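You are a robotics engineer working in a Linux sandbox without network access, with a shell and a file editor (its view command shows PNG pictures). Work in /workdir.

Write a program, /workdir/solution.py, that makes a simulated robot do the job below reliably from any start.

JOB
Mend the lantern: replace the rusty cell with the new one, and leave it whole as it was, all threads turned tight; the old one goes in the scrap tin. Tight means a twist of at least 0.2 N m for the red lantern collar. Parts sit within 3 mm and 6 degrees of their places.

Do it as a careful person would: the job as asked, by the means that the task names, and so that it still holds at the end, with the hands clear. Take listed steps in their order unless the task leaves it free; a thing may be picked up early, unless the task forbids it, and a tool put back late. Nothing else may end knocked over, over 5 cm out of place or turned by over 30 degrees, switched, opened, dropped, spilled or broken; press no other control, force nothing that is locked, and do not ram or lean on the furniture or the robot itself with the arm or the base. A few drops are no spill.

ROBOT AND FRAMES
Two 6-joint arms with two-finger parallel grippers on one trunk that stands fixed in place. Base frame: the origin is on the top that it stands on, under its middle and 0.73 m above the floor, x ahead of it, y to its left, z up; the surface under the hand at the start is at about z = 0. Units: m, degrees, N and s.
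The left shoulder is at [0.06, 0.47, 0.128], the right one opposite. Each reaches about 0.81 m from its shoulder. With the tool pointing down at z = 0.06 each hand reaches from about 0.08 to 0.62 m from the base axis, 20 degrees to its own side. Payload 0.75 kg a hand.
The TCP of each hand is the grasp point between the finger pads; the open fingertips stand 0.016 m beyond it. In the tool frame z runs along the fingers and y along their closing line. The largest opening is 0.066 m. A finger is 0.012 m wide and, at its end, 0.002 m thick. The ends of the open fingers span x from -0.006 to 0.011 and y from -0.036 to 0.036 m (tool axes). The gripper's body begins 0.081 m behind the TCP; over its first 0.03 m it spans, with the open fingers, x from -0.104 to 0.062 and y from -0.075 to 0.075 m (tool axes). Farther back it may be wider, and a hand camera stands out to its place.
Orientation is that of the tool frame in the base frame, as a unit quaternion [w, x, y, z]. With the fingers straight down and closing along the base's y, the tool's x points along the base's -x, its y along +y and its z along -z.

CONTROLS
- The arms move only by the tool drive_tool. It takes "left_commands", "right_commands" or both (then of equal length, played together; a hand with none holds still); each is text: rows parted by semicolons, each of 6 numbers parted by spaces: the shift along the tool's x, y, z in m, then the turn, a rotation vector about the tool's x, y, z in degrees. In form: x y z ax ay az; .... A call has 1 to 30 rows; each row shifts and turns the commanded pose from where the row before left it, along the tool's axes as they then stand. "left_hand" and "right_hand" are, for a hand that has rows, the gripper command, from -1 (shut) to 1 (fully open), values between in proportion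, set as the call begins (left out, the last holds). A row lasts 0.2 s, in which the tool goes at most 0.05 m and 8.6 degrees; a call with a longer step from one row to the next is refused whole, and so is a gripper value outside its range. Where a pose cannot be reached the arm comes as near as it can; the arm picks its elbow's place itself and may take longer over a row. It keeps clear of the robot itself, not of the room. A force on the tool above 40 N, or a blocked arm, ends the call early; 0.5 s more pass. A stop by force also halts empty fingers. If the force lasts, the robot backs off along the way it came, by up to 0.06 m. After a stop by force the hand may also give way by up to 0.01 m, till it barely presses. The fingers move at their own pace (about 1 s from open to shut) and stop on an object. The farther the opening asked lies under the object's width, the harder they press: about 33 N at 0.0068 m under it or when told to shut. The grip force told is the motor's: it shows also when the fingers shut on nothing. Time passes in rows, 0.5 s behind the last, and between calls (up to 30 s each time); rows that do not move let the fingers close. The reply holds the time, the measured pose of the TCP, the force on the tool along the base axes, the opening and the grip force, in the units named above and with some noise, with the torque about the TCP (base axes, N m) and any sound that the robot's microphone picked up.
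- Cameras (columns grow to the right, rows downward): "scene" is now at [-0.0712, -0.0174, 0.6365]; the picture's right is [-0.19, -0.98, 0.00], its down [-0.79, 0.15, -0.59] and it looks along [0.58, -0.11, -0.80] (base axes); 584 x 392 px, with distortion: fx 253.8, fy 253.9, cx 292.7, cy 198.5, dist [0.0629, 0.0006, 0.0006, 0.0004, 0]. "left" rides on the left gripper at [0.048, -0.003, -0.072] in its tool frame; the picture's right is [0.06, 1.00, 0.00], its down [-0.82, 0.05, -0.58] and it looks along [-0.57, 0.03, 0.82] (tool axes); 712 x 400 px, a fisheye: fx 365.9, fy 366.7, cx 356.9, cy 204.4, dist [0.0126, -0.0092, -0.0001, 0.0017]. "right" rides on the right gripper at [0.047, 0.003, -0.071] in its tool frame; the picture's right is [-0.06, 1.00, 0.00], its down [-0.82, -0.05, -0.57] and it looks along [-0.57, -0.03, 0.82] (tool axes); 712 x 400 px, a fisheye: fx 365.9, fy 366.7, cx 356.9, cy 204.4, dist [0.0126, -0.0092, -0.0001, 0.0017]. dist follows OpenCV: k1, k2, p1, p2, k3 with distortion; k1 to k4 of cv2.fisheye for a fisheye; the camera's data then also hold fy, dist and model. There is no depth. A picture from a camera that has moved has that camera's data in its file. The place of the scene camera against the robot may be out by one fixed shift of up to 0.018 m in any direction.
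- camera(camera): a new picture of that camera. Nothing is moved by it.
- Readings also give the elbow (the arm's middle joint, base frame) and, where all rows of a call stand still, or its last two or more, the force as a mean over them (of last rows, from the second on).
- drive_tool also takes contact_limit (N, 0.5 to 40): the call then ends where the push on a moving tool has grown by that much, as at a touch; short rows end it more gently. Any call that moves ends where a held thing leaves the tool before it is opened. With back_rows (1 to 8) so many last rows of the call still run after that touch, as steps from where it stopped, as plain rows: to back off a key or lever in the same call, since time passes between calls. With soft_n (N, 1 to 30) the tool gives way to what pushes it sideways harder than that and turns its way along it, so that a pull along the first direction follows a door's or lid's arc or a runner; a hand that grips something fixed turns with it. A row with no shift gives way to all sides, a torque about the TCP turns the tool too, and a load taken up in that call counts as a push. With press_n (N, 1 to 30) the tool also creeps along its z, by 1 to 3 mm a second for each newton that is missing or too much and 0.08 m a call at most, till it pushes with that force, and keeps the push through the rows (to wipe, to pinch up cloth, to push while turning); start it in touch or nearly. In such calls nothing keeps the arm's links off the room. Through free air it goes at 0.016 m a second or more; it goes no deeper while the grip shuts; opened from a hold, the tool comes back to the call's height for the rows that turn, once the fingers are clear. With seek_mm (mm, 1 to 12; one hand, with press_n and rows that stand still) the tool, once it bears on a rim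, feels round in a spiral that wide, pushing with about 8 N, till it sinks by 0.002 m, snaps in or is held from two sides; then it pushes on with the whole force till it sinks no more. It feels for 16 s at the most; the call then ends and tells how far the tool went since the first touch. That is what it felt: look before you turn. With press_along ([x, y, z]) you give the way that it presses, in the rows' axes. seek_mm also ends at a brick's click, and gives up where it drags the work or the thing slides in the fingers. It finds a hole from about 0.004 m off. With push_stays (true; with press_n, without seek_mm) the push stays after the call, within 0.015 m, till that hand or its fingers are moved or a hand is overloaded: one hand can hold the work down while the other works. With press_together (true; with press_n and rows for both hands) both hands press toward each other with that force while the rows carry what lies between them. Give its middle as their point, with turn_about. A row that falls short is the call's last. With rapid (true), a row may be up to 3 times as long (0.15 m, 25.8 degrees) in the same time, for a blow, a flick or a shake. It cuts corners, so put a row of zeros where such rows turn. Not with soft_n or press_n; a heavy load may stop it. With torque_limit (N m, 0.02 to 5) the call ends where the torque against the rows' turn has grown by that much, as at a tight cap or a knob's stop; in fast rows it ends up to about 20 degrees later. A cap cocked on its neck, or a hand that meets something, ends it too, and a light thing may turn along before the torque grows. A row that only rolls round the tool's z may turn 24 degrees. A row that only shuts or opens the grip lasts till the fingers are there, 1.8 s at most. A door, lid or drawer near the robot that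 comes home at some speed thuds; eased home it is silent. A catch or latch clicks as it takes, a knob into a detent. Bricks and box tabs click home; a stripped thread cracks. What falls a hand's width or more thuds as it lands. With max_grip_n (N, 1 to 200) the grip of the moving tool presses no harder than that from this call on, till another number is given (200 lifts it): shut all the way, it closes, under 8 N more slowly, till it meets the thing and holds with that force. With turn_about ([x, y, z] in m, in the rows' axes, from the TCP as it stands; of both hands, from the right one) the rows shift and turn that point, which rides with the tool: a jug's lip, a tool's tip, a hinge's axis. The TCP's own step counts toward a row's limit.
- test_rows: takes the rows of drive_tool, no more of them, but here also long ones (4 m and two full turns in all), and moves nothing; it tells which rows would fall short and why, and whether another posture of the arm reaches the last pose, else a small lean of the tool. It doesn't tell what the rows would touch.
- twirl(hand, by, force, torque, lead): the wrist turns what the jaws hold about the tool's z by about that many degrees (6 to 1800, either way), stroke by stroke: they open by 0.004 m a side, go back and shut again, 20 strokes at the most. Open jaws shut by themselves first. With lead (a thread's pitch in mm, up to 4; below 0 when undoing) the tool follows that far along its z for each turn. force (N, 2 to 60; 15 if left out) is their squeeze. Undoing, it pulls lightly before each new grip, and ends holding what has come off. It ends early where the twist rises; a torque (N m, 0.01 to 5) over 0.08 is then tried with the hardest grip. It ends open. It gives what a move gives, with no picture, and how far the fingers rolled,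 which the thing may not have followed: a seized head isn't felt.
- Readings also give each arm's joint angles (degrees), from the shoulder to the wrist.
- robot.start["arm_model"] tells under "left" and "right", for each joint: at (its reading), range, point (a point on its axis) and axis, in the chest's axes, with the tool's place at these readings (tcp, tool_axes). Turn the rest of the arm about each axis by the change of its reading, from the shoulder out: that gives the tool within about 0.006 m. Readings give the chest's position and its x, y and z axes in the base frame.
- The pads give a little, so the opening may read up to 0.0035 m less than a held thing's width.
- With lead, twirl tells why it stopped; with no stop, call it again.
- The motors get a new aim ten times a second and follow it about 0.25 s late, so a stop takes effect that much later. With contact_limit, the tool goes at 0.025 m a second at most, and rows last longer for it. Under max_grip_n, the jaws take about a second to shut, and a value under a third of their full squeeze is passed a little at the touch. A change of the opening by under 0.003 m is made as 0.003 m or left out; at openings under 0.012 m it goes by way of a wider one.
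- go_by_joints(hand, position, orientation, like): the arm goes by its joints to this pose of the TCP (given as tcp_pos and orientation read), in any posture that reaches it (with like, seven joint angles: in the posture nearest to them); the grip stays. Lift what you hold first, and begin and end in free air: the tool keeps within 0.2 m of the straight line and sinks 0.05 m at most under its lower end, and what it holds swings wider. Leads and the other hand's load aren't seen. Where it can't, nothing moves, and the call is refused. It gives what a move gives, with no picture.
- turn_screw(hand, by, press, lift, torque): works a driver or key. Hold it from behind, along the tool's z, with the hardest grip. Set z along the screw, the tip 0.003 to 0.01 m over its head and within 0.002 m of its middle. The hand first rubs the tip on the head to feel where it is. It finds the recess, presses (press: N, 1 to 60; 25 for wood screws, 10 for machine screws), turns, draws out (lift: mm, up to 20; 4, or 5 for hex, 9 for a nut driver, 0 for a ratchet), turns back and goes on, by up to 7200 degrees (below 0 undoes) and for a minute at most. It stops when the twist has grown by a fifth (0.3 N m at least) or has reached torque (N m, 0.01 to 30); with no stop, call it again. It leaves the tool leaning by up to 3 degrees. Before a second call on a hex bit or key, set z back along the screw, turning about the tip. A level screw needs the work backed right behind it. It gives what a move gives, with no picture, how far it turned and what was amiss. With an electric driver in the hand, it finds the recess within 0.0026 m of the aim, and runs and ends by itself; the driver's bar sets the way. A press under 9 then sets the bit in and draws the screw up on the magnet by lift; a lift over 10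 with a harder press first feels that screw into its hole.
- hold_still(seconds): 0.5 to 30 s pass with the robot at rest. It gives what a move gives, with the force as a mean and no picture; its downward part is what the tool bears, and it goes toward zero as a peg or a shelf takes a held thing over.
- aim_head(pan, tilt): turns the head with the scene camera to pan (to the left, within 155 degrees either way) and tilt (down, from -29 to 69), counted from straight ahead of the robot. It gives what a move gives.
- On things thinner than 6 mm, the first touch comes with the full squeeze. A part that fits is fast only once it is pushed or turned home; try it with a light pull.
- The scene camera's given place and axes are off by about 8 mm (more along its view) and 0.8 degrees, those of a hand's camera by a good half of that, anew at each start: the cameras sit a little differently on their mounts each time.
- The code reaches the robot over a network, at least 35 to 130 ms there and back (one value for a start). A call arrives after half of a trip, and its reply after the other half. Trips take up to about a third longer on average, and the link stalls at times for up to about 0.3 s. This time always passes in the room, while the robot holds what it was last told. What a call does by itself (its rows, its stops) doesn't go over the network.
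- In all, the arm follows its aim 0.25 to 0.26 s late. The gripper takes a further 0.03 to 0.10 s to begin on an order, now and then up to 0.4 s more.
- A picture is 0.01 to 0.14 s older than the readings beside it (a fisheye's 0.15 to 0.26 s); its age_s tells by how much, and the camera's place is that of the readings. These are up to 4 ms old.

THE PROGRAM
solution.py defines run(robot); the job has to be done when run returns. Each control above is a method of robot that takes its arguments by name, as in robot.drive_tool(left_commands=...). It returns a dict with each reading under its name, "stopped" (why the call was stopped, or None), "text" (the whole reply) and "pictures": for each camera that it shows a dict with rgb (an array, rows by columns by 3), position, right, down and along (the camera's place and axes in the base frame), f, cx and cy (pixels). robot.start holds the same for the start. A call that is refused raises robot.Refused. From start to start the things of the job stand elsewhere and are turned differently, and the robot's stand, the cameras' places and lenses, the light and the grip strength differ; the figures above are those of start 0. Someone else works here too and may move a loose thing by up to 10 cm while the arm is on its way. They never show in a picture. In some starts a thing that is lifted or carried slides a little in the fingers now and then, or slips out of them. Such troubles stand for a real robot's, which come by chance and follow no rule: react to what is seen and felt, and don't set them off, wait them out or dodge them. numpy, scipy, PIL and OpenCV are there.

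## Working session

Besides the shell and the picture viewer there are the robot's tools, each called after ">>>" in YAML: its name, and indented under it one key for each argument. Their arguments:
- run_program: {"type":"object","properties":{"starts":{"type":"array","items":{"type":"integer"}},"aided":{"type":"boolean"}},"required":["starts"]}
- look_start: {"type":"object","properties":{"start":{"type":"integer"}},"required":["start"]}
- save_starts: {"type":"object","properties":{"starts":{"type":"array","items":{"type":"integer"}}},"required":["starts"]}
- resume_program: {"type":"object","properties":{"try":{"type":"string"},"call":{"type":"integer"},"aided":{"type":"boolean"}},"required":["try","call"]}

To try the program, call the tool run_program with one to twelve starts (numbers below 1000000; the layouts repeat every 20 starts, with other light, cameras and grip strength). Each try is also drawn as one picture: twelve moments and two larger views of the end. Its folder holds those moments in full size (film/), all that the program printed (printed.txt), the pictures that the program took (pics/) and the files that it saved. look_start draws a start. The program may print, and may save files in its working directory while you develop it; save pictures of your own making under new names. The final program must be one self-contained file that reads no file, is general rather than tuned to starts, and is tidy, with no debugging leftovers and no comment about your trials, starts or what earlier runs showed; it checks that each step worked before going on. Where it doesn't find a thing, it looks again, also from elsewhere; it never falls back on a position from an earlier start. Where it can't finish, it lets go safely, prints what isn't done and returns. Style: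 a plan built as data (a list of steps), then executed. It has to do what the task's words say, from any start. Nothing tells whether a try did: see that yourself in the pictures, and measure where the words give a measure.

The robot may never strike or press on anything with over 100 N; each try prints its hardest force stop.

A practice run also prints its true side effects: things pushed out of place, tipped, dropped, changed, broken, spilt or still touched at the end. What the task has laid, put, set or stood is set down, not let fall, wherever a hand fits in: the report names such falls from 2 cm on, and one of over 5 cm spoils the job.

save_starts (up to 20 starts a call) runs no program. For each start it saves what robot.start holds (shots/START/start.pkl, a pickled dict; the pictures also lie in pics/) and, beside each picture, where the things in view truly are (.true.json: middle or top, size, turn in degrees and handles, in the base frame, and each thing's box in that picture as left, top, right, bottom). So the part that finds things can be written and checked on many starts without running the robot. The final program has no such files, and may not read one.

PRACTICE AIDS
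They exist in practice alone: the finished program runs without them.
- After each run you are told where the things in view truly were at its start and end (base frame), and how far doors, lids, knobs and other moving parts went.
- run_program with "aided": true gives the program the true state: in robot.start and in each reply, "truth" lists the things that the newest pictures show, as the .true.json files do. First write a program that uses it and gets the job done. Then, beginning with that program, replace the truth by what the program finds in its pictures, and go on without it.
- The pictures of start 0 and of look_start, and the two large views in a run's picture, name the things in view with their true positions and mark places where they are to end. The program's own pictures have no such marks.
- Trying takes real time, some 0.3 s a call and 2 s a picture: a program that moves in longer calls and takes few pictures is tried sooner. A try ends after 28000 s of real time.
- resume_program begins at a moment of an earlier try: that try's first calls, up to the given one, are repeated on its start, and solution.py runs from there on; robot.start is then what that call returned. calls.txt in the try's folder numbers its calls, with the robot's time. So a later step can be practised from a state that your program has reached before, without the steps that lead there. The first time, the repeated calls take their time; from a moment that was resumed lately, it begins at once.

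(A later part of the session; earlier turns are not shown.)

```bash
cd /workdir; for s in 93 94; do echo == $s; grep -A22 "STEP take the globe" runs/027_start$s/notes.txt | grep -E "TRUE|draw|closed|flange|refine|put |MISH" | cut -c1-330; grep -A40 "came along" runs/027_start$s/notes.txt | grep -E "draw|closed globe|refine globe" | head -3 | cut -c1-330; done; echo; for s in 92 95 96 97 98 99 81 83 86 88; do grep -A8 "STEP take the globe" runs/027_start$s/notes.txt | grep -E "refine|closed|draw" | cut -d' ' -f3- | cut -c1-150 | tr '\n' ' '; echo; done
```

```text
== 93
#217 t290 refine globe [323.4 103.3  59. ] [ 0.3 -0.7  0. ] 0.73
#231 t310 closed globe 0.0435 24.1 [323.4 103.3 102.5]
#248 t324 draw 2.6(-0.7,0.7) 4.0(-0.7,0.7) 9.7(0.3,-0.2) 13.9(0.2,0.2) 19.4(0.4,-0.1) 22.2(-0.0,0.5) 23.2(0.8,-0.9) 25.3(-0.8,1.5) 31.2(-0.2,1.0) 36.6(0.9,0.2) 39.6(0.7,0.1) 41.9(0.1,-0.7) 42.6(-0.6,0.2) 48.2(-0.0,-0.4) 50.2(-0.5,0.1) 54.0(0.7,0.3) 59.5(-0.5,-0.6)
#251 t327           TRUE head 330 109 156 y-90 t0 | refl 330 109 161 y-90 t0 | globe 330 110 162 y-90 t0 | old 330 110 43 y-90 t0
#251 t327 flange 0.20
#282 t371 put globe True [ 0.7 -1.  -0.2] tilt [114.8   0.4]
#286 t376           TRUE head 330 109 85 y-89 t0 | refl 330 110 90 y-86 t0 | globe 331 109 92 y-90 t0
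#286 t376 flange 0.79
#286 t376 MISHAP the light head came along with the globe
#305 t405 refine globe [323.8 102.6  59. ] [-0.3  0.3  0. ] 0.57
#320 t427 closed globe 0.0435 25.4 [324.1 102.5 105.9]
#337 t441 draw 3.2(0.2,-0.1) 4.3(-0.2,0.1) 7.2(-0.3,-0.1) 13.3(-1.0,0.4) 18.3(-0.2,-0.4) 19.9(-0.2,-0.8) 23.2(-1.1,0.8) 28.5(-0.2,0.2) 33.2(0.2,-0.7) 34.2(0.3,-0.8) 35.8(-0.4,0.0) 41.0(-0.8,0.7) 46.3(0.1,-0.2) 48.8(0.4,-0.4) 50.8(0.0,0.4) 55.5(-0.2,0.5) 59.7(0.3,-0.0)
#340 t443           TRUE globe 331 109 162 y-89 t0
#305 t405 refine globe [323.8 102.6  59. ] [-0.3  0.3  0. ] 0.57
#320 t427 closed globe 0.0435 25.4 [324.1 102.5 105.9]
#337 t441 draw 3.2(0.2,-0.1) 4.3(-0.2,0.1) 7.2(-0.3,-0.1) 13.3(-1.0,0.4) 18.3(-0.2,-0.4) 19.9(-0.2,-0.8) 23.2(-1.1,0.8) 28.5(-0.2,0.2) 33.2(0.2,-0.7) 34.2(0.3,-0.8) 35.8(-0.4,0.0) 41.0(-0.8,0.7) 46.3(0.1,-0.2) 48.8(0.4,-0.4) 50.8(0.0,0.4) 55.5(-0.2,0.5) 59.7(0.3,-0.0)
== 94
#214 t281 refine globe [319.4 106.9  59. ] [-1.7  1.   0. ] 0.71
#227 t300 closed globe 0.0435 25.9 [319.3 107.3 104.7]
#244 t313 draw 0.7(-1.0,0.4) 4.1(-1.1,0.0) 9.3(0.3,0.1) 13.7(0.0,-0.2) 17.9(-0.4,-0.3) 20.5(-0.7,0.0) 27.6(-0.7,-0.3) 27.5(-0.0,-0.1) 30.8(1.3,0.4) 35.8(0.0,0.3) 38.2(0.0,-0.1) 40.6(-0.4,0.3) 44.3(-0.6,0.2) 49.8(0.2,-0.8) 51.3(0.5,0.6) 56.9(-0.1,0.0) 58.7(0.1,-0.5)
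#247 t316           TRUE head 327 111 149 y-90 t7 | refl 328 112 154 y-90 t7 | globe 328 112 159 y-90 t0 | old 329 111 43 y-90 t0
#247 t316 flange 0.20
#276 t357 put globe True [ 0.5  0.1 -0.3] tilt [121.8   0.3]
#280 t362           TRUE head 330 111 85 y-90 t0 | refl 329 111 90 y-92 t0 | globe 329 111 92 y-90 t0
#280 t362 flange 0.64
#280 t362 MISHAP the light head came along with the globe
#298 t386 refine globe [319.5 107.   59. ] [-0.3 -0.   0. ] 0.75
#311 t405 closed globe 0.0435 25.4 [319.6 107.8 105.6]
#328 t418 draw 1.4(0.0,0.3) 5.2(-0.3,0.5) 10.2(0.2,-0.1) 13.8(-0.1,-0.5) 16.9(-0.5,0.4) 21.7(-0.6,-1.3) 23.9(-0.5,0.2) 26.1(-0.2,-0.2) 30.7(-0.2,0.2) 35.1(0.0,0.1) 39.0(0.2,-0.0) 41.1(0.2,0.0) 45.9(-0.4,-0.6) 47.3(-0.6,-0.1) 51.3(-0.6,0.1) 55.7(-0.2,-0.6) 59.1(0.5,0.2)
#331 t421           TRUE globe 330 114 160 y-90 t0
#298 t386 refine globe [319.5 107.   59. ] [-0.3 -0.   0. ] 0.75
#311 t405 closed globe 0.0435 25.4 [319.6 107.8 105.6]
#328 t418 draw 1.4(0.0,0.3) 5.2(-0.3,0.5) 10.2(0.2,-0.1) 13.8(-0.1,-0.5) 16.9(-0.5,0.4) 21.7(-0.6,-1.3) 23.9(-0.5,0.2) 26.1(-0.2,-0.2) 30.7(-0.2,0.2) 35.1(0.0,0.1) 39.0(0.2,-0.0) 41.1(0.2,0.0) 45.9(-0.4,-0.6) 47.3(-0.6,-0.1) 51.3(-0.6,0.1) 55.7(-0.2,-0.6) 59.1(0.5,0.2)

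refine globe [340.   65.2  59. ] [0.  0.3 0. ] 0.78 closed globe 0.0435 27.0 [340.4  65.4 103.7] draw 2.8(-0.3,0.5) 4.1(-0.2,0.5) 8.9(-0.2,-0.1) 14.2(0.2,-0.3) 18.0(-0.1,-0.1) 21.0(-0.2,0.6) 25.5(0.5,-0.1) 27.3(-0.5,0.0) 31.2(-0.1,-0.5) 34.1(-0.1, 
refine globe [325.  158.9  59. ] [-0.4  0.4  0. ] 0.60 closed globe 0.0441 22.8 [325.4 159.7 104.5] draw 2.8(-0.7,0.0) 6.2(-0.2,0.3) 8.6(-0.4,0.6) 14.1(-0.3,0.0) 18.2(-1.1,-0.9) 19.6(0.4,-0.4) 23.4(-0.1,0.3) 28.0(-0.3,0.6) 30.7(0.1,-0.2) 35.5(0.3,0.1 
refine globe [333.   14.1  59. ] [-0.1  0.2  0. ] 0.56 closed globe 0.0437 23.6 [332.6  14.8 105.5] draw 0.9(0.2,0.1) 4.7(0.2,0.2) 9.9(0.1,0.0) 18.8(0.1,-0.1) 19.0(-0.2,-0.3) 22.8(-0.1,-0.1) 20.9(0.1,-0.7) 26.7(0.1,0.6) 33.7(-0.3,0.1) 36.5(0.4,0.6) 3 
refine globe [290.6 117.7  59. ] [-0.4  0.3  0. ] 0.69 closed globe 0.0436 23.6 [290.  118.  104.8] draw 1.6(-0.8,0.9) 6.1(-0.4,0.6) 9.5(0.4,-0.6) 13.1(0.4,-0.6) 17.7(-0.0,0.2) 20.6(0.0,-0.1) 24.3(-0.9,0.7) 28.6(0.2,-0.5) 30.0(-0.1,-0.2) 34.8(0.2,-0. 
refine globe [330.4  66.8  59. ] [0.2 0.5 0. ] 0.69 closed globe 0.0435 22.7 [330.3  66.5 105. ] draw 0.4(-0.5,1.1) 7.1(0.1,0.1) 7.6(0.2,0.1) 12.6(-0.1,0.4) 16.8(-0.1,0.4) 20.4(0.1,0.1) 21.9(-0.1,0.2) 27.1(-0.1,-0.1) 31.4(-0.3,0.2) 36.2(-0.2,-0.6) 
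refine globe [327.2 154.2  59. ] [ 0.5 -0.9  0. ] 0.69 closed globe 0.0442 22.5 [326.5 154.3 104.7] draw 1.3(-1.1,0.7) 6.7(0.0,-0.1) 9.4(0.1,-0.3) 14.0(-0.4,0.5) 18.5(0.2,-0.9) 22.8(0.4,-0.5) 22.9(0.0,-0.4) 25.2(-0.6,0.6) 30.8(-0.2,0.2) 35.1(0.3,0.1) 
refine globe [325.2 105.1  59. ] [-0.7  1.2  0. ] 0.69 closed globe 0.0437 22.9 [325.4 105.6 104.3] draw 2.6(-0.5,0.7) 2.7(-0.1,0.6) 8.0(0.7,-0.4) 8.2(0.3,0.3) 15.7(-0.4,1.2) 21.4(0.0,-0.3) 23.3(0.1,-0.2) 26.8(0.0,0.0) 30.3(-0.4,0.3) 35.3(-0.2,-0.5)  
refine globe [325.3 161.2  59. ] [-0.8  0.8  0. ] 0.65 closed globe 0.0442 25.7 [325.8 161.3 105.2] draw 0.6(-1.3,1.2) 6.4(-0.5,0.6) 9.0(-0.1,-0.1) 12.8(0.0,-0.3) 17.3(-0.1,-0.3) 23.8(0.7,-1.0) 24.9(-1.0,0.1) 27.5(-0.3,0.4) 30.1(0.2,0.3) 32.7(0.3,0.0 
refine globe [288.5 114.9  59. ] [0.2 0.8 0. ] 0.62 closed globe 0.0436 22.2 [288.4 114.8 104.4] draw 1.7(-0.5,0.6) 6.0(0.2,0.3) 10.5(0.3,-0.1) 14.9(0.5,-0.7) 16.5(-1.0,0.2) 20.8(0.5,0.4) 23.8(0.5,0.5) 26.8(-0.6,-0.1) 31.4(-0.2,0.2) 37.2(0.3,0.0)  
refine globe [335.7  17.2  59. ] [-1.1  1.   0. ] 0.67 closed globe 0.0435 24.3 [335.1  17.4 104.9] draw 1.4(0.0,-0.2) 4.8(-0.3,0.4) 9.3(-0.1,0.2) 12.4(-0.2,0.1) 18.5(0.1,-0.1) 20.7(0.2,-0.5) 21.3(-0.1,0.0) 24.6(-0.1,0.9) 30.0(0.2,0.1) 37.6(0.8,-0.2) 
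```

```bash
cd /workdir && for s in 94 97 81; do echo == $s; grep -B7 -A3 "MISHAP.*left the tool" runs/027_start$s/notes.txt | grep -v -E " lower |drive_tool" | cut -c1-150; grep -E "turn over|in tin|in seat" runs/027_start$s/notes.txt; done
```

```text
== 94
#462 t581 recognise rusty cell (array([230.1, -19.6,   0. ]), array([0., 0.])) 0.91
#462 t581 transfer rusty cell right lean 0.0 in the tin [318.1 -88.3   0. ]
#467 t590 recognise rusty cell (array([230.4, -21.6,   0. ]), array([0., 0.])) 0.89
#470 t593 refine rusty cell [230.6 -21.9   0. ] [ 0.2 -0.3  0. ] 0.78
#487 t617 closed rusty cell 0.031 25.9 [230.8 -21.8  65.7]
#488 t620 MISHAP the right arm was stopped in row 8 (right hand): the held thing left the tool
#495 t632           TRUE old 243 -22 35 y-100 t0
#495 t632 recognise collar (array([230.7, 258.5,   0. ]), array([0., 0.])) 0.81
#498 t636 recognise globe (array([170.3,  18.8,   0. ]), array([0., 0.])) 0.64
#513 t657 in seat? rusty cell [-4.   4.3  8. ] 0.45
#520 t667 in tin? 0.00
#586 t760 in tin? 0.32
== 97
#376 t477 recognise rusty cell (array([230.7, -19.6,   0. ]), array([0., 0.])) 0.93
#376 t477 transfer rusty cell right lean 0.0 in the tin [ 307.8 -148.9    0. ]
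#380 t485 recognise rusty cell (array([230.7, -22.1,   0. ]), array([0., 0.])) 0.90
#383 t488 refine rusty cell [230.5 -21.8   0. ] [-0.3  0.3  0. ] 0.84
#396 t507 closed rusty cell 0.031 23.9 [230.9 -21.9  66.5]
#397 t509 MISHAP the right arm was stopped in row 9 (right hand): the held thing left the tool
#404 t521 recognise collar (array([270.7, 298.9,   0. ]), array([0., 0.])) 0.59
#407 t525 recognise globe (array([149.8,  19.6,   0. ]), array([0., 0.])) 0.81
#411 t529 recognise head (array([150.1, 219.1,   0. ]), array([0., 0.])) 0.72
--
#445 t580 recognise rusty cell (array([229.8, -20.6,   0. ]), array([0., 0.])) 0.93
#445 t580 transfer rusty cell right lean 0.0 in the tin [ 308.  -148.6    0. ]
#449 t588 recognise rusty cell (array([229.8, -22.4,   0. ]), array([0., 0.])) 0.89
#452 t591 refine rusty cell [229.8 -22.6   0. ] [-0.1 -0.2  0. ] 0.89
#468 t614 closed rusty cell 0.031 24.3 [230.2 -22.8  65. ]
#469 t617 MISHAP the right arm was stopped in row 11 (right hand): the held thing left the tool
#476 t628           TRUE old 215 -30 35 y-101 t0
#476 t628 recognise collar (array([270.6, 298.8,   0. ]), array([0., 0.])) 0.67
#480 t633 recognise globe (array([149.9,  19.7,   0. ]), array([0., 0.])) 0.76
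#424 t550 in seat? rusty cell [-3.6  4.1  8. ] 0.48
#431 t559 in tin? 0.00
#497 t658 in seat? rusty cell [-5.   3.2  8. ] 0.39
#503 t666 in tin? 0.00
#573 t762 in tin? 0.28
== 81
#435 t564 STEP put the new cell in
#439 t572 recognise new cell (array([325.8, -46.2,   0. ]), array([0., 0.])) 0.98
#439 t572 transfer new cell left lean 20.0 in the lantern [325.9 103.8   0. ]
#442 t575 refine new cell [326.  -45.7   0. ] [0.2 0.5 0. ] 0.74
#456 t596 closed new cell 0.0311 22.6 [324.9 -43.8  66.4]
#457 t599 MISHAP the left arm was stopped in row 9 (left hand): the held thing left the tool
#464 t609           TRUE new 331 -38 35 y104 t0
#464 t609 recognise collar (array([250.1, 259.6,   0. ]), array([0., 0.])) 0.99
#468 t614 recognise globe (array([209.6, -40.2,   0. ]), array([0., 0.])) 0.80
#435 t564 in tin? 0.30
#475 t622 in seat? new cell [-7.   8.7  8. ] 0.27
```

```bash
cd /workdir; ls; wc -l src/*.py; cat mk.sh; cat src/10_base.py
```

```text
dev
mk.sh
pics
runs
shots
solution.py
src
start0
  191 src/10_base.py
  238 src/20_arm.py
  182 src/30_calib.py
  418 src/40_shapes.py
  230 src/50_bench.py
  616 src/60_job.py
 1875 total
#!/bin/bash
cd /workdir
if [ "$1" = final ]; then cat src/*.py | grep -v '#DBG' > solution.py; else cat src/*.py dev/dbg.py $1 > solution.py; fi
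python -c "import ast;ast.parse(open('solution.py').read())"; wc -l solution.py
import cv2
import numpy as np
from scipy.optimize import least_squares
from scipy.spatial import KDTree
from scipy.spatial.transform import Rotation

UP = np.array([0.0, 0.0, 1.0])
TOOL_DOWN = np.diag([-1.0, 1.0, -1.0])
PAD = np.array([0.0, 0.0, 0.008])
FINGERTIP, MAX_OPENING = 0.016, 0.066


class Trouble(Exception):
    """A step cannot be finished."""


class Mishap(Trouble):
    """An attempt failed in a way that another attempt may mend."""


# ---------------------------------------------------------------- geometry

def rotation(vector):
    return cv2.Rodrigues(np.asarray(vector, float))[0]


def rotation_vector(matrix):
    return Rotation.from_matrix(matrix).as_rotvec()


def about_z(angle):
    return rotation([0.0, 0.0, angle])


def unit(v):
    return v / (np.linalg.norm(v, axis=-1, keepdims=True) + 1e-12)


def at_height(point, z):
    return np.array([point[0], point[1], z])


def gap(a, b):
    return float(np.hypot(a[0] - b[0], a[1] - b[1]))


def bearing(a, b):
    return float(np.arctan2(b[1] - a[1], b[0] - a[0]))


def wrapped(angle, period=2 * np.pi):
    return (angle + period / 2) % period - period / 2


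class Pose:
    """A rigid frame: axes R (as columns) and origin p."""

    def __init__(self, R, p):
        self.R, self.p = np.asarray(R, float), np.asarray(p, float)

    def __matmul__(self, other):
        return Pose(self.R @ other.R, self.R @ other.p + self.p)

    def inverse(self):
        return Pose(self.R.T, -self.R.T @ self.p)

    def apply(self, points):
        return np.asarray(points) @ self.R.T + self.p

    def local(self, points):
        return (np.asarray(points) - self.p) @ self.R

    def shifted(self, shift):
        return Pose(self.R, self.p + shift)

    def nudged(self, x):
        """Shifted by x[:3] and turned about its origin by x[3:], both in the parent's axes."""
        return Pose(rotation(x[3:6]) @ self.R, self.p + x[:3])

    def error_to(self, other):
        return np.r_[other.p - self.p, rotation_vector(other.R @ self.R.T)]


def hand_pose(point, yaw, lean=0.0, roll=0.0):
    """Fingers down, the camera looking towards yaw, the fingertips leaning that way by lean."""
    return Pose(about_z(yaw) @ rotation([0, -lean, 0]) @ rotation([roll, 0, 0]) @ TOOL_DOWN, point)


def yaw_of(pose):
    return float(np.arctan2(-pose.R[0, 1], pose.R[1, 1]))


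# ---------------------------------------------------------------- pictures

class View:
    """A picture with its lens and its camera's pose."""

    def __init__(self, data):
        self.rgb = np.asarray(data["rgb"], np.float32)
        self.f = np.array([data["f"], data.get("fy", data["f"])])
        self.centre = np.array([data["cx"], data["cy"]])
        self.k = np.r_[data.get("dist", []), np.zeros(5)]
        self.fisheye = data.get("model") == "fisheye"
        u, _, v = np.linalg.svd(np.array([data["right"], data["down"], data["along"]], float).T)
        self.pose = Pose(u @ v, data["position"])
        self.joints = self.opening = self.tool = self.held = None
        self.tensors, self.colours = {}, {}

    def pixels(self, points, pose=None):
        x, y, z = np.moveaxis((pose or self.pose).local(points), -1, 0)
        k = self.k
        if self.fisheye:
            r = np.hypot(x, y) + 1e-12
            t = np.arctan2(r, z)
            s = np.minimum(t * t, 2.5)
            scale = t * (1 + s * (k[0] + s * (k[1] + s * (k[2] + s * k[3])))) / r
        else:
            z = np.maximum(z, 1e-3)
            s = (x * x + y * y) / (z * z)
            scale = (1 + s * (k[0] + s * k[1])) / z
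        return np.stack([x * scale, y * scale], -1) * self.f + self.centre

    def rays(self, pixels):
        q = (np.asarray(pixels, float) - self.centre) / self.f
        d = np.linalg.norm(q, axis=-1, keepdims=True) + 1e-12
        t, k = d, self.k
        for _ in range(8):
            s = t * t
            t = d / (1 + s * (k[0] + s * (k[1] + self.fisheye * s * (k[2] + s * k[3]))))
        t = t if self.fisheye else np.arctan(t)
        return np.concatenate([q / d * np.sin(t), np.cos(t)], -1) @ self.pose.R.T

    def on_plane(self, pixels, z):
        rays = self.rays(pixels)
        return self.pose.p + rays * (z - self.pose.p[2]) / np.minimum(rays[..., 2:], -1e-3)

    def inside(self, pixels, margin=4):
        size = np.array(self.rgb.shape[1::-1])
        return np.all((pixels >= margin) & (pixels <= size - 1 - margin), axis=-1)


def sample(image, pixels):
    """The image's values at these (fractional) pixels."""
    flat = np.asarray(pixels, np.float32).reshape(-1, 2)
    count = len(flat)
    flat = np.concatenate([flat, np.zeros((1024 - count % 1024, 2), np.float32)]).reshape(-1, 1024, 2)
    values = cv2.remap(image, flat, None, cv2.INTER_LINEAR, borderMode=cv2.BORDER_REPLICATE)
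    return values.reshape(-1, *image.shape[2:])[:count].reshape(*np.shape(pixels)[:-1], *image.shape[2:])


def redness(rgb):
    return (rgb[..., 0] - rgb[..., 1]) / (rgb.sum(-1) + 30)


def blueness(rgb):
    return (rgb[..., 2] - rgb[..., 0]) / (rgb.sum(-1) + 30)


def ramp(value, low, high):
    return np.clip((value - low) / (high - low), 0, 1)


def image_normals(view, pose, points, tangents):
    """Pixels of a contour, and its normals there (to the left of the tangents' way)."""
    pixels = view.pixels(points, pose)
    along = unit(view.pixels(points + 1e-4 * unit(tangents), pose) - pixels)
    return pixels, np.stack([along[:, 1], -along[:, 0]], -1)


def find_edges(view, pixels, normals, reach, rate):
    """Seeks along each normal the step that rate(inner colour, outer colour) likes best."""
    steps = np.arange(-reach - 2, reach + 2.01, 0.5)
    profile = sample(view.rgb, pixels[:, None] + normals[:, None] * steps[:, None])
    slope = np.linalg.norm(profile[:, 6:-2] - profile[:, 2:-6], axis=-1)
    steps = steps[4:-4]
    merit = rate(profile[:, :-8], profile[:, 8:]) * np.sqrt(slope) * np.exp(-0.5 * (steps / (reach + 1)) ** 2)
    found = pixels + normals * steps[merit.argmax(1), None]
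    fine = np.arange(-2.5, 2.51, 0.5)
    for _ in range(2):
        profile = sample(view.rgb, found[:, None] + normals[:, None] * fine[:, None])
        profile = profile - profile[:, :1]
        rise = profile[:, -1:]
        share = np.clip((profile * rise).sum(-1) / ((rise * rise).sum(-1) + 1), 0, 1)
        found = found + normals * (2.5 - 0.25 * (share[:, 1:] + share[:, :-1]).sum(1))[:, None]
    return found, (merit.max(1) > 1.0) & view.inside(found)


def solve(residuals, start, scale):
    """Robust least squares; residuals are in standard deviations."""
    return least_squares(residuals, start, loss="soft_l1", x_scale=scale, max_nfev=25).x
```

```bash
cd /workdir; cat src/20_arm.py src/30_calib.py
```

```text
# ---------------------------------------------------------------- arms

JOINTS = [0, 1, 3, 4, 5, 6]
OFFSET_SPREAD = np.radians([1.0, 0.8, 0.8, 2.0, 2.0, 2.0])
FRICTION_BAND = np.radians([0.08, 0.6, 0.35, 0.08, 0.15, 0.1])
STRAIGHT_ELBOW, EASY_ELBOW = np.radians([15, 24])
MOST_BACKWARD, LEAST_WRIST = np.radians([-27, 12])
FIRM_PUSH = 9.0


class Arm:
    """One arm: its kinematics, its calibration, and motion that allows for joint friction."""

    def __init__(self, robot, side):
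        self.robot, self.side = robot, side
        start = robot.start
        model, chest = start["arm_model"][side], np.array(start["chest position"])
        self.home_joints = np.radians(model["at"])[JOINTS]
        self.limits = np.radians(model["range"])[JOINTS]
        self.limits[1, 0], self.limits[4, 0] = MOST_BACKWARD, LEAST_WRIST
        self.pivots = np.array(model["point"])[JOINTS] + chest
        self.axes = unit(np.array(model["axis"])[JOINTS])
        u, _, v = np.linalg.svd(np.array(model["tool_axes"]).T)
        self.home = Pose(u @ v, np.array(model["tcp"]) + chest)
        self.shoulder = self.pivots[1]
        self.origin = np.zeros(3)
        self.offsets = np.zeros(6)
        self.band = FRICTION_BAND.copy()
        self.slack = np.zeros(6)
        self.read(start)
        self.given_mount = self.pose.inverse() @ View(start["pictures"][side]).pose
        self.mount = self.given_mount
        self.command = self.joints.copy()
        self.held = self.grip = None
        self.calibrated = self.parked = False

    def chain(self, joints):
        """The tool's pose and the Jacobian at these joint angles."""
        R, t, pivots, axes = np.eye(3), np.zeros(3), [], []
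        for pivot, axis, angle in zip(self.pivots, self.axes, joints - self.home_joints):
            pivots.append(R @ pivot + t)
            axes.append(R @ axis)
            turn = rotation(axis * angle)
            t, R = t + R @ (pivot - turn @ pivot), R @ turn
        pose = Pose(R, t) @ self.home
        return pose.shifted(self.origin), np.vstack([np.cross(axes, pose.p - np.array(pivots)).T, np.array(axes).T])

    def forward(self, joints):
        return self.chain(joints)[0]

    def inverse(self, pose, seed):
        """Joint readings at which the tool truly has this pose, or None."""
        joints = seed + self.offsets
        for _ in range(40):
            now, jacobian = self.chain(joints)
            error = now.error_to(pose)
            if np.abs(error).max() < 1e-5:
                joints = joints - self.offsets
                within = (joints > self.limits[:, 0] + 0.04) & (joints < self.limits[:, 1] - 0.04)
                return joints if within.all() else None
            step = np.linalg.solve(jacobian.T @ jacobian + 1e-6 * np.eye(6), jacobian.T @ error)
            joints = joints + step * min(1.0, 0.3 / np.abs(step).max())
            joints[2], joints[4] = max(joints[2], STRAIGHT_ELBOW), max(joints[4], 0.5 * LEAST_WRIST)
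        return None

    def reaches(self, pose):
        """Whether the pose lies well within reach, in the usual elbow-up posture."""
        heading = bearing(self.shoulder, pose.p)
        seed = self.home_joints.copy()
        seed[1:5] = np.radians([10, 80, 0, 90])
        for joint, wanted in ((0, heading), (5, yaw_of(pose))):
            now, jacobian = self.chain(seed)
            has = bearing(self.shoulder, now.p) if joint == 0 else yaw_of(now)
            seed[joint] += wrapped(wanted - has) * np.sign(jacobian[5, joint])
        seed[5] = wrapped(seed[5])
        joints = self.inverse(pose, seed)
        return joints is not None and joints[2] > EASY_ELBOW

    @property
    def pose(self):
        """The tool's true pose."""
        return self.forward(self.joints + self.offsets)

    def read(self, reply):
        """Takes a reply's readings; the TCP's position sharpens the rounded joint angles."""
        side = self.side
        joints = np.radians(reply[side + "_joint angles"])[JOINTS]
        pose, jacobian = self.chain(joints)
        lever = jacobian[:3]
        miss = self.origin + reply[side + "_tcp_pos"] - pose.p
        self.joints = joints + lever.T @ np.linalg.solve(lever @ lever.T + 0.06 * np.eye(3), miss)
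        self.opening = reply[side + "_gripper_width"]
        self.squeeze = reply[side + "_gripper_force"]  #DBG
        self.force = np.array(reply[side + "_force"])
        self.moment = np.array(reply[side + "_moment"])
        self.reply = reply

    def call(self, control, **arguments):
        self.read(getattr(self.robot, control)(**arguments))
        return self.reply

    def send(self, commands, opening=None, **options):
        """Drives the commanded pose through these joint angles, one row each."""
        if opening is not None:
            options[self.side + "_hand"] = float(np.clip(2 * opening / MAX_OPENING - 1, -1, 1))
        poses = [self.forward(joints) for joints in [self.command, *commands]]
        steps = [a.inverse() @ b for a, b in zip(poses, poses[1:])]
        rows = [" ".join(f"{v:.5f}" for v in np.r_[s.p, np.degrees(rotation_vector(s.R))]) for s in steps]
        reply = self.call("drive_tool", **{self.side + "_commands": ";".join(rows)}, **options)
        self.command = commands[-1]
        if reply["stopped"]:
            self.command, self.slack = self.joints.copy(), np.zeros(6)
            raise Mishap(f"the {self.side} arm was {reply['stopped'].split(';')[0]}")
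        return reply

    def path(self, goal, stride, swing=0.11):
        """Joint readings along the straight way to the goal; the wrist never rolls through its back."""
        start = self.pose
        headings = [bearing(self.shoulder, pose.p) for pose in (start, goal)]
        twist = headings[1] + wrapped(yaw_of(goal) - headings[1]) - headings[0] - wrapped(yaw_of(start) - headings[0])
        tilt = rotation_vector(about_z(-twist) @ goal.R @ start.R.T)
        count = int(max(1, np.ceil(np.linalg.norm(goal.p - start.p) / stride),
                        np.ceil(np.linalg.norm(tilt + twist * UP) / swing)))
        way = [self.joints]
        for share in np.arange(1, count + 1) / count:
            turn = about_z(share * twist) @ rotation(share * tilt)
            joints = self.inverse(Pose(turn @ start.R, start.p + share * (goal.p - start.p)), way[-1])
            if joints is not None:
                way += self.rows_between(way[-1], joints)
        if joints is None:
            raise Mishap(f"the {self.side} arm cannot reach {goal.p.round(3)}")
        return way[1:]

    def rows_between(self, start, end):
        """Joint angles from start to end, in steps that are short enough for a row."""
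        speeds = [self.chain(joints)[1] @ (end - start) for joints in (start, (start + end) / 2, end)]
        rows = np.linalg.norm(np.reshape(speeds, (3, 2, 3)), axis=2) / [0.036, 0.12]
        return list(np.linspace(start, end, 2 + int(max(rows.max(), np.abs(end - start).max() / 0.2)))[1:])

    def follow(self, way):
        """Runs along a path in free air, leading each joint by its friction band."""
        for first in range(0, len(way), 28):
            before, command, slack = self.joints, self.command, self.slack
            rest = command - before - slack
            commands, last, lead = [], before, slack
            for joints in way[first:first + 28]:
                step = joints - last
                lead = np.where(np.abs(step) > 5e-4, 0.85 * self.band * np.sign(step), 0.8 * lead)
                if not commands and len(way) > 1:
                    commands.append(last + rest + lead)
                commands.append(joints + rest + lead)
                last = joints
            self.send(commands)
            moved = self.joints - before
            slack = np.clip(self.command - self.joints - rest, -self.band, self.band)
            sliding = (moved * lead > 0) & (np.abs(moved) > 2e-3) & (np.abs(step) > 5e-4)
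            self.slack = np.where(sliding, 0.85 * self.band * np.sign(moved), slack)

    def move(self, goal, stride=0.03, within=None):
        """Goes straight to a true pose; with within (m), corrects until it is that near."""
        for _ in range(8):
            self.follow(self.path(goal, stride))
            error = self.pose.error_to(goal)
            if within is None or np.linalg.norm(error * [1, 1, 0.5, 0.06, 0.06, 0.02]) < within:
                break

    def draw_up(self, rise):
        """Rises straight, in short steps of which each corrects the one before."""
        start = self.pose
        trace = []  #DBG
        for height in np.linspace(0, rise, 2 + int(rise / 0.0035))[1:]:
            self.move(start.shifted(height * UP))
            trace.append('%.1f(%.1f,%.1f)' % tuple(mm(self.pose.p - start.p)[[2, 0, 1]]))  #DBG
        log('draw', *trace)  #DBG

    def nudge(self, change):
        """Shifts and turns the command a little, lets the arm settle and returns the upward force."""
        joints = self.inverse(self.forward(self.command + self.offsets).nudged(change), self.command)
        if joints is None:
            raise Mishap(f"the {self.side} arm is at the end of its reach")
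        return self.send([joints] * 4).get(self.side + "_mean force", self.force)[2]

    def lower(self, goal, touch=4.0, guided=(-1.0, -1.0)):
        """Feels its way down to the goal and tells whether it met something.

        guided: the heights between which other things may guide the load, and a firmer push is allowed."""
        forces, lags, push = [], [], 0.0
        trace = []  #DBG
        for _ in range(80):
            error, height = self.pose.error_to(goal), self.pose.p[2]
            touched = push > (FIRM_PUSH if guided[0] < height < guided[1] else touch)
            if touched or error[2] > -0.0013:
                break
            if push > 2.5:
                goal, error[:2] = Pose(goal.R, at_height(self.pose.p, goal.p[2])), 0
            steer = 0.5 if height > guided[1] and error[2] < -0.006 else 0.15
            sink = max(-0.002 if push > 2.5 else -0.003, 0.45 * error[2])
            lags.append(self.command - self.joints)
            forces.append(self.nudge(np.r_[steer * error[:2], sink, 0.4 * steer * error[3:5], 0]))
            push = forces[-1] - np.median(forces[-12:-1]) if len(forces) > 2 else 0.0
            trace.append('%.1f(%.1f,%.1f)F%.1f' % (self.pose.p[2] * 1000, *mm(self.pose.error_to(goal)[:2]), forces[-1]))  #DBG
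        log('lower', touched, ' '.join(trace if len(trace) < 12 else trace[:-8:3] + trace[-8:]), 'maxF %.1f' % max(forces[:-2] or [0]))  #DBG
        if touched:
            self.send([self.joints + np.median(lags[-7:], axis=0)] * 3)
        return touched

    def roll(self, angle, rise=0.0, pace=0.35):
        """Rolls the command about the tool's axis."""
        start, commands = self.forward(self.command + self.offsets), [self.command]
        count = int(np.ceil(abs(angle) / pace))
        for share in np.arange(1, count + 1) / count:
            commands.append(self.inverse(Pose(start.R @ about_z(share * angle), start.p + share * rise * UP), commands[-1]))
            if commands[-1] is None:
                raise Mishap(f"the {self.side} wrist cannot roll that far")
        self.send(commands[1:])

    def set_opening(self, opening, **options):
        self.send([self.command] * 3, opening=opening, **options)

    def release(self):
        self.set_opening(MAX_OPENING)
        self.held = self.grip = None

    def holds(self):
        """Whether the part that was gripped is still between the fingers."""
        return self.held is not None and abs(self.opening - self.held.width) < 0.012

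    def look(self):
        """A picture from the hand's camera, taken at rest, with its true pose."""
        self.call("hold_still", seconds=0.5)
        view = View(self.robot.camera(camera=self.side)["pictures"][self.side])
        view.joints, view.opening, view.tool = self.joints, self.opening, self.pose
        view.pose = view.tool @ self.mount
        if self.held:
            view.held = view.tool @ self.grip, self.held.model
        seen(self, view)  #DBG
        return view

# ---------------------------------------------------------------- calibration

# Outer, end and inner edge of the +y finger (tool frame, y counted from its pad).
FINGER_EDGES = 1e-3 * np.array([[[8.4, 2.0, 16.0], [13.9, 14.3, -12.0]],
                                [[5.9, -0.4, 16.3], [-5.9, 0.5, 15.5]],
                                [[-1.7, 0.0, 16.0], [-23.9, 6.2, -45.0]]])
FOOT_HALF, FOOT_TOP, FRAME_TOP, SCREW_HALF, SCREW_RADIUS = 0.046, 0.036, 0.012, 0.056, 0.0035
CORNERS = np.array([[1, 1], [-1, 1], [-1, -1], [1, -1]], float)
SCREWS = np.c_[CORNERS * SCREW_HALF, np.full(4, FRAME_TOP + 0.001)]
LANTERN_TOP = 0.124


def finger_contour(opening):
    """Points and tangents of both fingers' outlines; the normals will point off the fingers."""
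    points, tangents = [], []
    for (a, b), count, way in zip(FINGER_EDGES, (12, 4, 14), (1, -1, -1)):
        ends = (0.2, 0.8) if count == 4 else (0.1, 1.0)
        points.append(a + np.linspace(*ends, count)[:, None] * (b - a) + [0, opening / 2, 0])
        tangents.append(np.tile(way * (b - a), (count, 1)))
    points, tangents = np.vstack(points), np.vstack(tangents)
    return np.vstack([points, points * [1, -1, 1]]), np.vstack([tangents, tangents * [-1, 1, -1]])


def finger_step(inner, outer):
    return ramp(inner.max(-1), 95, 70) * ramp(outer.max(-1) - inner.max(-1), 20, 50)


def see_fingers(view, mount, reach):
    """A function that tells how far a camera mount misses the fingers in this picture."""
    points, tangents = finger_contour(view.opening)
    pixels, normals = image_normals(view, mount, points, tangents)
    found, good = find_edges(view, pixels, normals, reach, finger_step)
    return lambda pose: ((view.pixels(points[good], pose) - found[good]) * normals[good]).sum(1)


def mount_prior(given, mount):
    error = given.error_to(mount)
    return np.r_[error[:3] @ given.R / [0.004, 0.004, 0.008], error[3:] / 0.005]


def fit_mount(view, given):
    """Where the camera sits on the gripper, from the fingers' outlines."""
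    points, tangents = finger_contour(view.opening)
    normals = image_normals(view, given, points, tangents)[1]
    bright = cv2.GaussianBlur(ramp(view.rgb.max(2), 55, 95), (0, 0), 3)
    side = np.arange(-0.015, 0.0151, 0.0015)
    shifts = np.stack(np.meshgrid(side, side, np.arange(-0.026, 0.027, 0.002)), -1).reshape(-1, 3) @ given.R.T
    pixels = view.pixels(points - shifts[:, None], given)
    contrast = (sample(bright, pixels + 5 * normals) - sample(bright, pixels - 5 * normals)).sum(1)
    mount = given.shifted(shifts[contrast.argmax()])
    for reach in (10, 5, 3):
        misses = see_fingers(view, mount, reach)
        mount = mount.nudged(solve(lambda x: np.r_[misses(mount.nudged(x)) / 0.5,
                                                   mount_prior(given, mount.nudged(x))], np.zeros(6), 1e-3))
    return mount if (np.abs(misses(mount)) < 1.5).sum() > 36 else None


def behind_cylinder(eye, points, radius, bottom, top):
    """Which points an upright cylinder round the origin hides from the eye."""
    line = points[:, None] + (eye - points)[:, None] * np.linspace(0.01, 0.9, 50)[:, None]
    return ((np.hypot(line[..., 0], line[..., 1]) < radius) & (line[..., 2] > bottom) & (line[..., 2] < top)).any(1)


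def red_step(inner, outer):
    return ramp(redness(inner), 0.2, 0.3) * ramp(redness(inner) - redness(outer), 0.05, 0.2) \
        * ramp(outer.sum(-1) - inner.sum(-1), -30, 10)


def see_foot(view, camera, reach):
    """Misses of the red foot's outline, as a function of the camera's pose in the lantern's frame."""
    points, tangents = [], []
    for a, b in zip(CORNERS * FOOT_HALF, np.roll(CORNERS, -1, 0) * FOOT_HALF):
        facing = camera.p[:2] @ unit(a + b) > FOOT_HALF + 0.03 * camera.p[2]
        line = a + np.linspace(0.08, 0.92, 14)[:, None] * (b - a)
        points.append(np.c_[line * 1.025, np.full(14, FRAME_TOP - 0.001)] if facing
                      else np.c_[line, np.full(14, FOOT_TOP - 0.002)])
        tangents.append(np.tile(np.r_[a - b, 0], (14, 1)))
    points, tangents = np.vstack(points), np.vstack(tangents)
    pixels, normals = image_normals(view, camera, points, tangents)
    found, good = find_edges(view, pixels, normals, reach, red_step)
    good &= ~behind_cylinder(camera.p, points, 0.031, FOOT_TOP, LANTERN_TOP)
    return lambda pose: ((view.pixels(points[good], pose) - found[good]) * normals[good]).sum(1)


def find_screw(view, camera, screw):
    """The pixel of a screw head's middle: a colourless disc in the wooden frame."""
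    side = np.linspace(-3.6, 3.6, 49) * SCREW_RADIUS
    grid = np.stack([*np.meshgrid(side, side), np.zeros((49, 49))], -1)
    radius = np.linalg.norm(grid, axis=-1) / SCREW_RADIUS
    middle = screw.copy()
    for attempt in range(4):
        pixels = view.pixels(middle + grid, camera)
        rgb = sample(view.rgb, pixels)
        tint = rgb[..., 0] - rgb[..., 2]
        wood = np.median(tint[(radius > 1.4) & (radius < 1.9)])
        if attempt == 0:
            discs = cv2.GaussianBlur(tint, (0, 0), 4) - cv2.GaussianBlur(tint, (0, 0), 8)
            middle += grid.reshape(-1, 3)[np.where(radius < 1.5, discs, np.inf).argmin()]
            continue
        depth = wood - np.percentile(tint[radius < 1.5], 15)
        if depth < 18 or not view.inside(pixels[radius < 1.6], 0).all():
            return None
        loss = (wood - tint) / depth
        weight = ramp(loss, 0.3, 0.7) * (radius < 1.6)
        middle += (weight[..., None] * grid).sum((0, 1)) / weight.sum()
    if (loss[(radius > 1.35) & (radius < 1.75)] > 0.6).mean() > 0.08 or (loss[radius < 0.7] > 0.5).mean() < 0.8:
        return None
    return view.pixels(middle, camera)


def see_screws(view, camera):
    """Misses of the frame's screws, as a function of the camera's pose in the lantern's frame."""
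    hidden = behind_cylinder(camera.p, SCREWS, 0.032, FOOT_TOP, LANTERN_TOP)
    seen = [(screw, find_screw(view, camera, screw)) for screw in SCREWS[~hidden]]
    points = np.array([screw for screw, pixel in seen if pixel is not None]).reshape(-1, 3)
    found = np.array([pixel for _, pixel in seen if pixel is not None]).reshape(-1, 2)
    return lambda pose: (view.pixels(points, pose) - found).ravel()


def match_foot(view, near):
    """The foot's rough pose: the red square that best fits the picture near this point."""
    side = np.arange(-0.14, 0.1401, 0.002)
    grid = np.stack([*np.meshgrid(near[0] + side, near[1] + side), np.full((len(side),) * 2, 0.03)], -1)
    pixels = view.pixels(grid)
    rgb = sample(view.rgb, pixels)
    red = (ramp(redness(rgb), 0.2, 0.3) * view.inside(pixels)).astype(np.float32)
    best, patch = (0.0, None), np.stack(np.meshgrid(*[np.arange(-35, 36) * 0.002] * 2), -1)
    for yaw in np.radians(np.arange(-45, 45, 5)):
        size = np.abs(patch @ about_z(yaw)[:2, :2]).max(-1)
        square = (size < FOOT_HALF) * 1.0 - (size > FOOT_HALF + 0.004) * (size < FOOT_HALF + 0.016)
        fit = cv2.matchTemplate(red, square.astype(np.float32), cv2.TM_CCORR) / (square > 0).sum()
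        row, column = np.unravel_index(fit.argmax(), fit.shape)
        if fit.max() > best[0]:
            best = (fit.max(), Pose(about_z(yaw), at_height(grid[row + 35, column + 35], 0.0)))
    return best[1] if best[0] > 0.45 else None


def fit_camera(view, lantern):
    """The camera's pose in the lantern's frame from this picture alone, or None."""
    rough = match_foot(view, lantern.p)
    if rough is None:
        return None
    start = camera = Pose(lantern.R, rough.p).inverse() @ view.pose
    for reach in (14, 9, 5, 3):
        foot, screws = see_foot(view, camera, reach), see_screws(view, camera)

        def misses(x):
            pose = camera.nudged(x)
            return np.r_[foot(pose) / 3, screws(pose) / (0.5 if reach < 9 else 3),
                         start.error_to(pose) / np.repeat([0.015, 0.04], 3)]
        camera = camera.nudged(solve(misses, np.zeros(6), 1e-3))
    return camera if (np.abs(foot(camera)) < 2.5).sum() > 10 else None


def calibrate(arm, views, cameras, lantern, lantern_known):
    """Fits joint offsets, camera mount and lantern pose to the screws, foot and fingers in the views.

    Returns the lantern's pose, the number of screws that agree, and their mean miss in pixels."""
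    for _ in range(2):
        screws = [see_screws(view, camera) for view, camera in zip(views, cameras)]
        feet = [see_foot(view, camera, 3) for view, camera in zip(views, cameras)]
        fingers = [see_fingers(view, arm.mount, 3) for view in views]

        def unpack(x):
            offsets, mount = arm.offsets + x[:6], arm.mount.nudged(x[6:12])
            frame = lantern.nudged([x[12], x[13], 0, 0, 0, x[14]])
            return offsets, mount, frame, [frame.inverse() @ arm.forward(v.joints + offsets) @ mount for v in views]

        def misses(x):
            offsets, mount, frame, poses = unpack(x)
            return np.concatenate([offsets / OFFSET_SPREAD, mount_prior(arm.given_mount, mount),
                                   x[12:] / (0.003 if lantern_known else 0.1)]
                                  + [m(pose) / 0.3 for m, pose in zip(screws, poses)]
                                  + [m(pose) / 3.0 for m, pose in zip(feet, poses)]
                                  + [m(mount) / len(views) ** 0.5 for m in fingers])
        arm.offsets, arm.mount, lantern, cameras = unpack(solve(misses, np.zeros(15), 1e-3))
    for view, camera in zip(views, cameras):
        view.pose = lantern @ camera
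    miss = np.linalg.norm(np.concatenate([m(c) for m, c in zip(screws, cameras)]).reshape(-1, 2), axis=1)
    return lantern, int((miss < 1.5).sum()), float(np.minimum(miss, 3).sum() / max(len(miss), 1))
```

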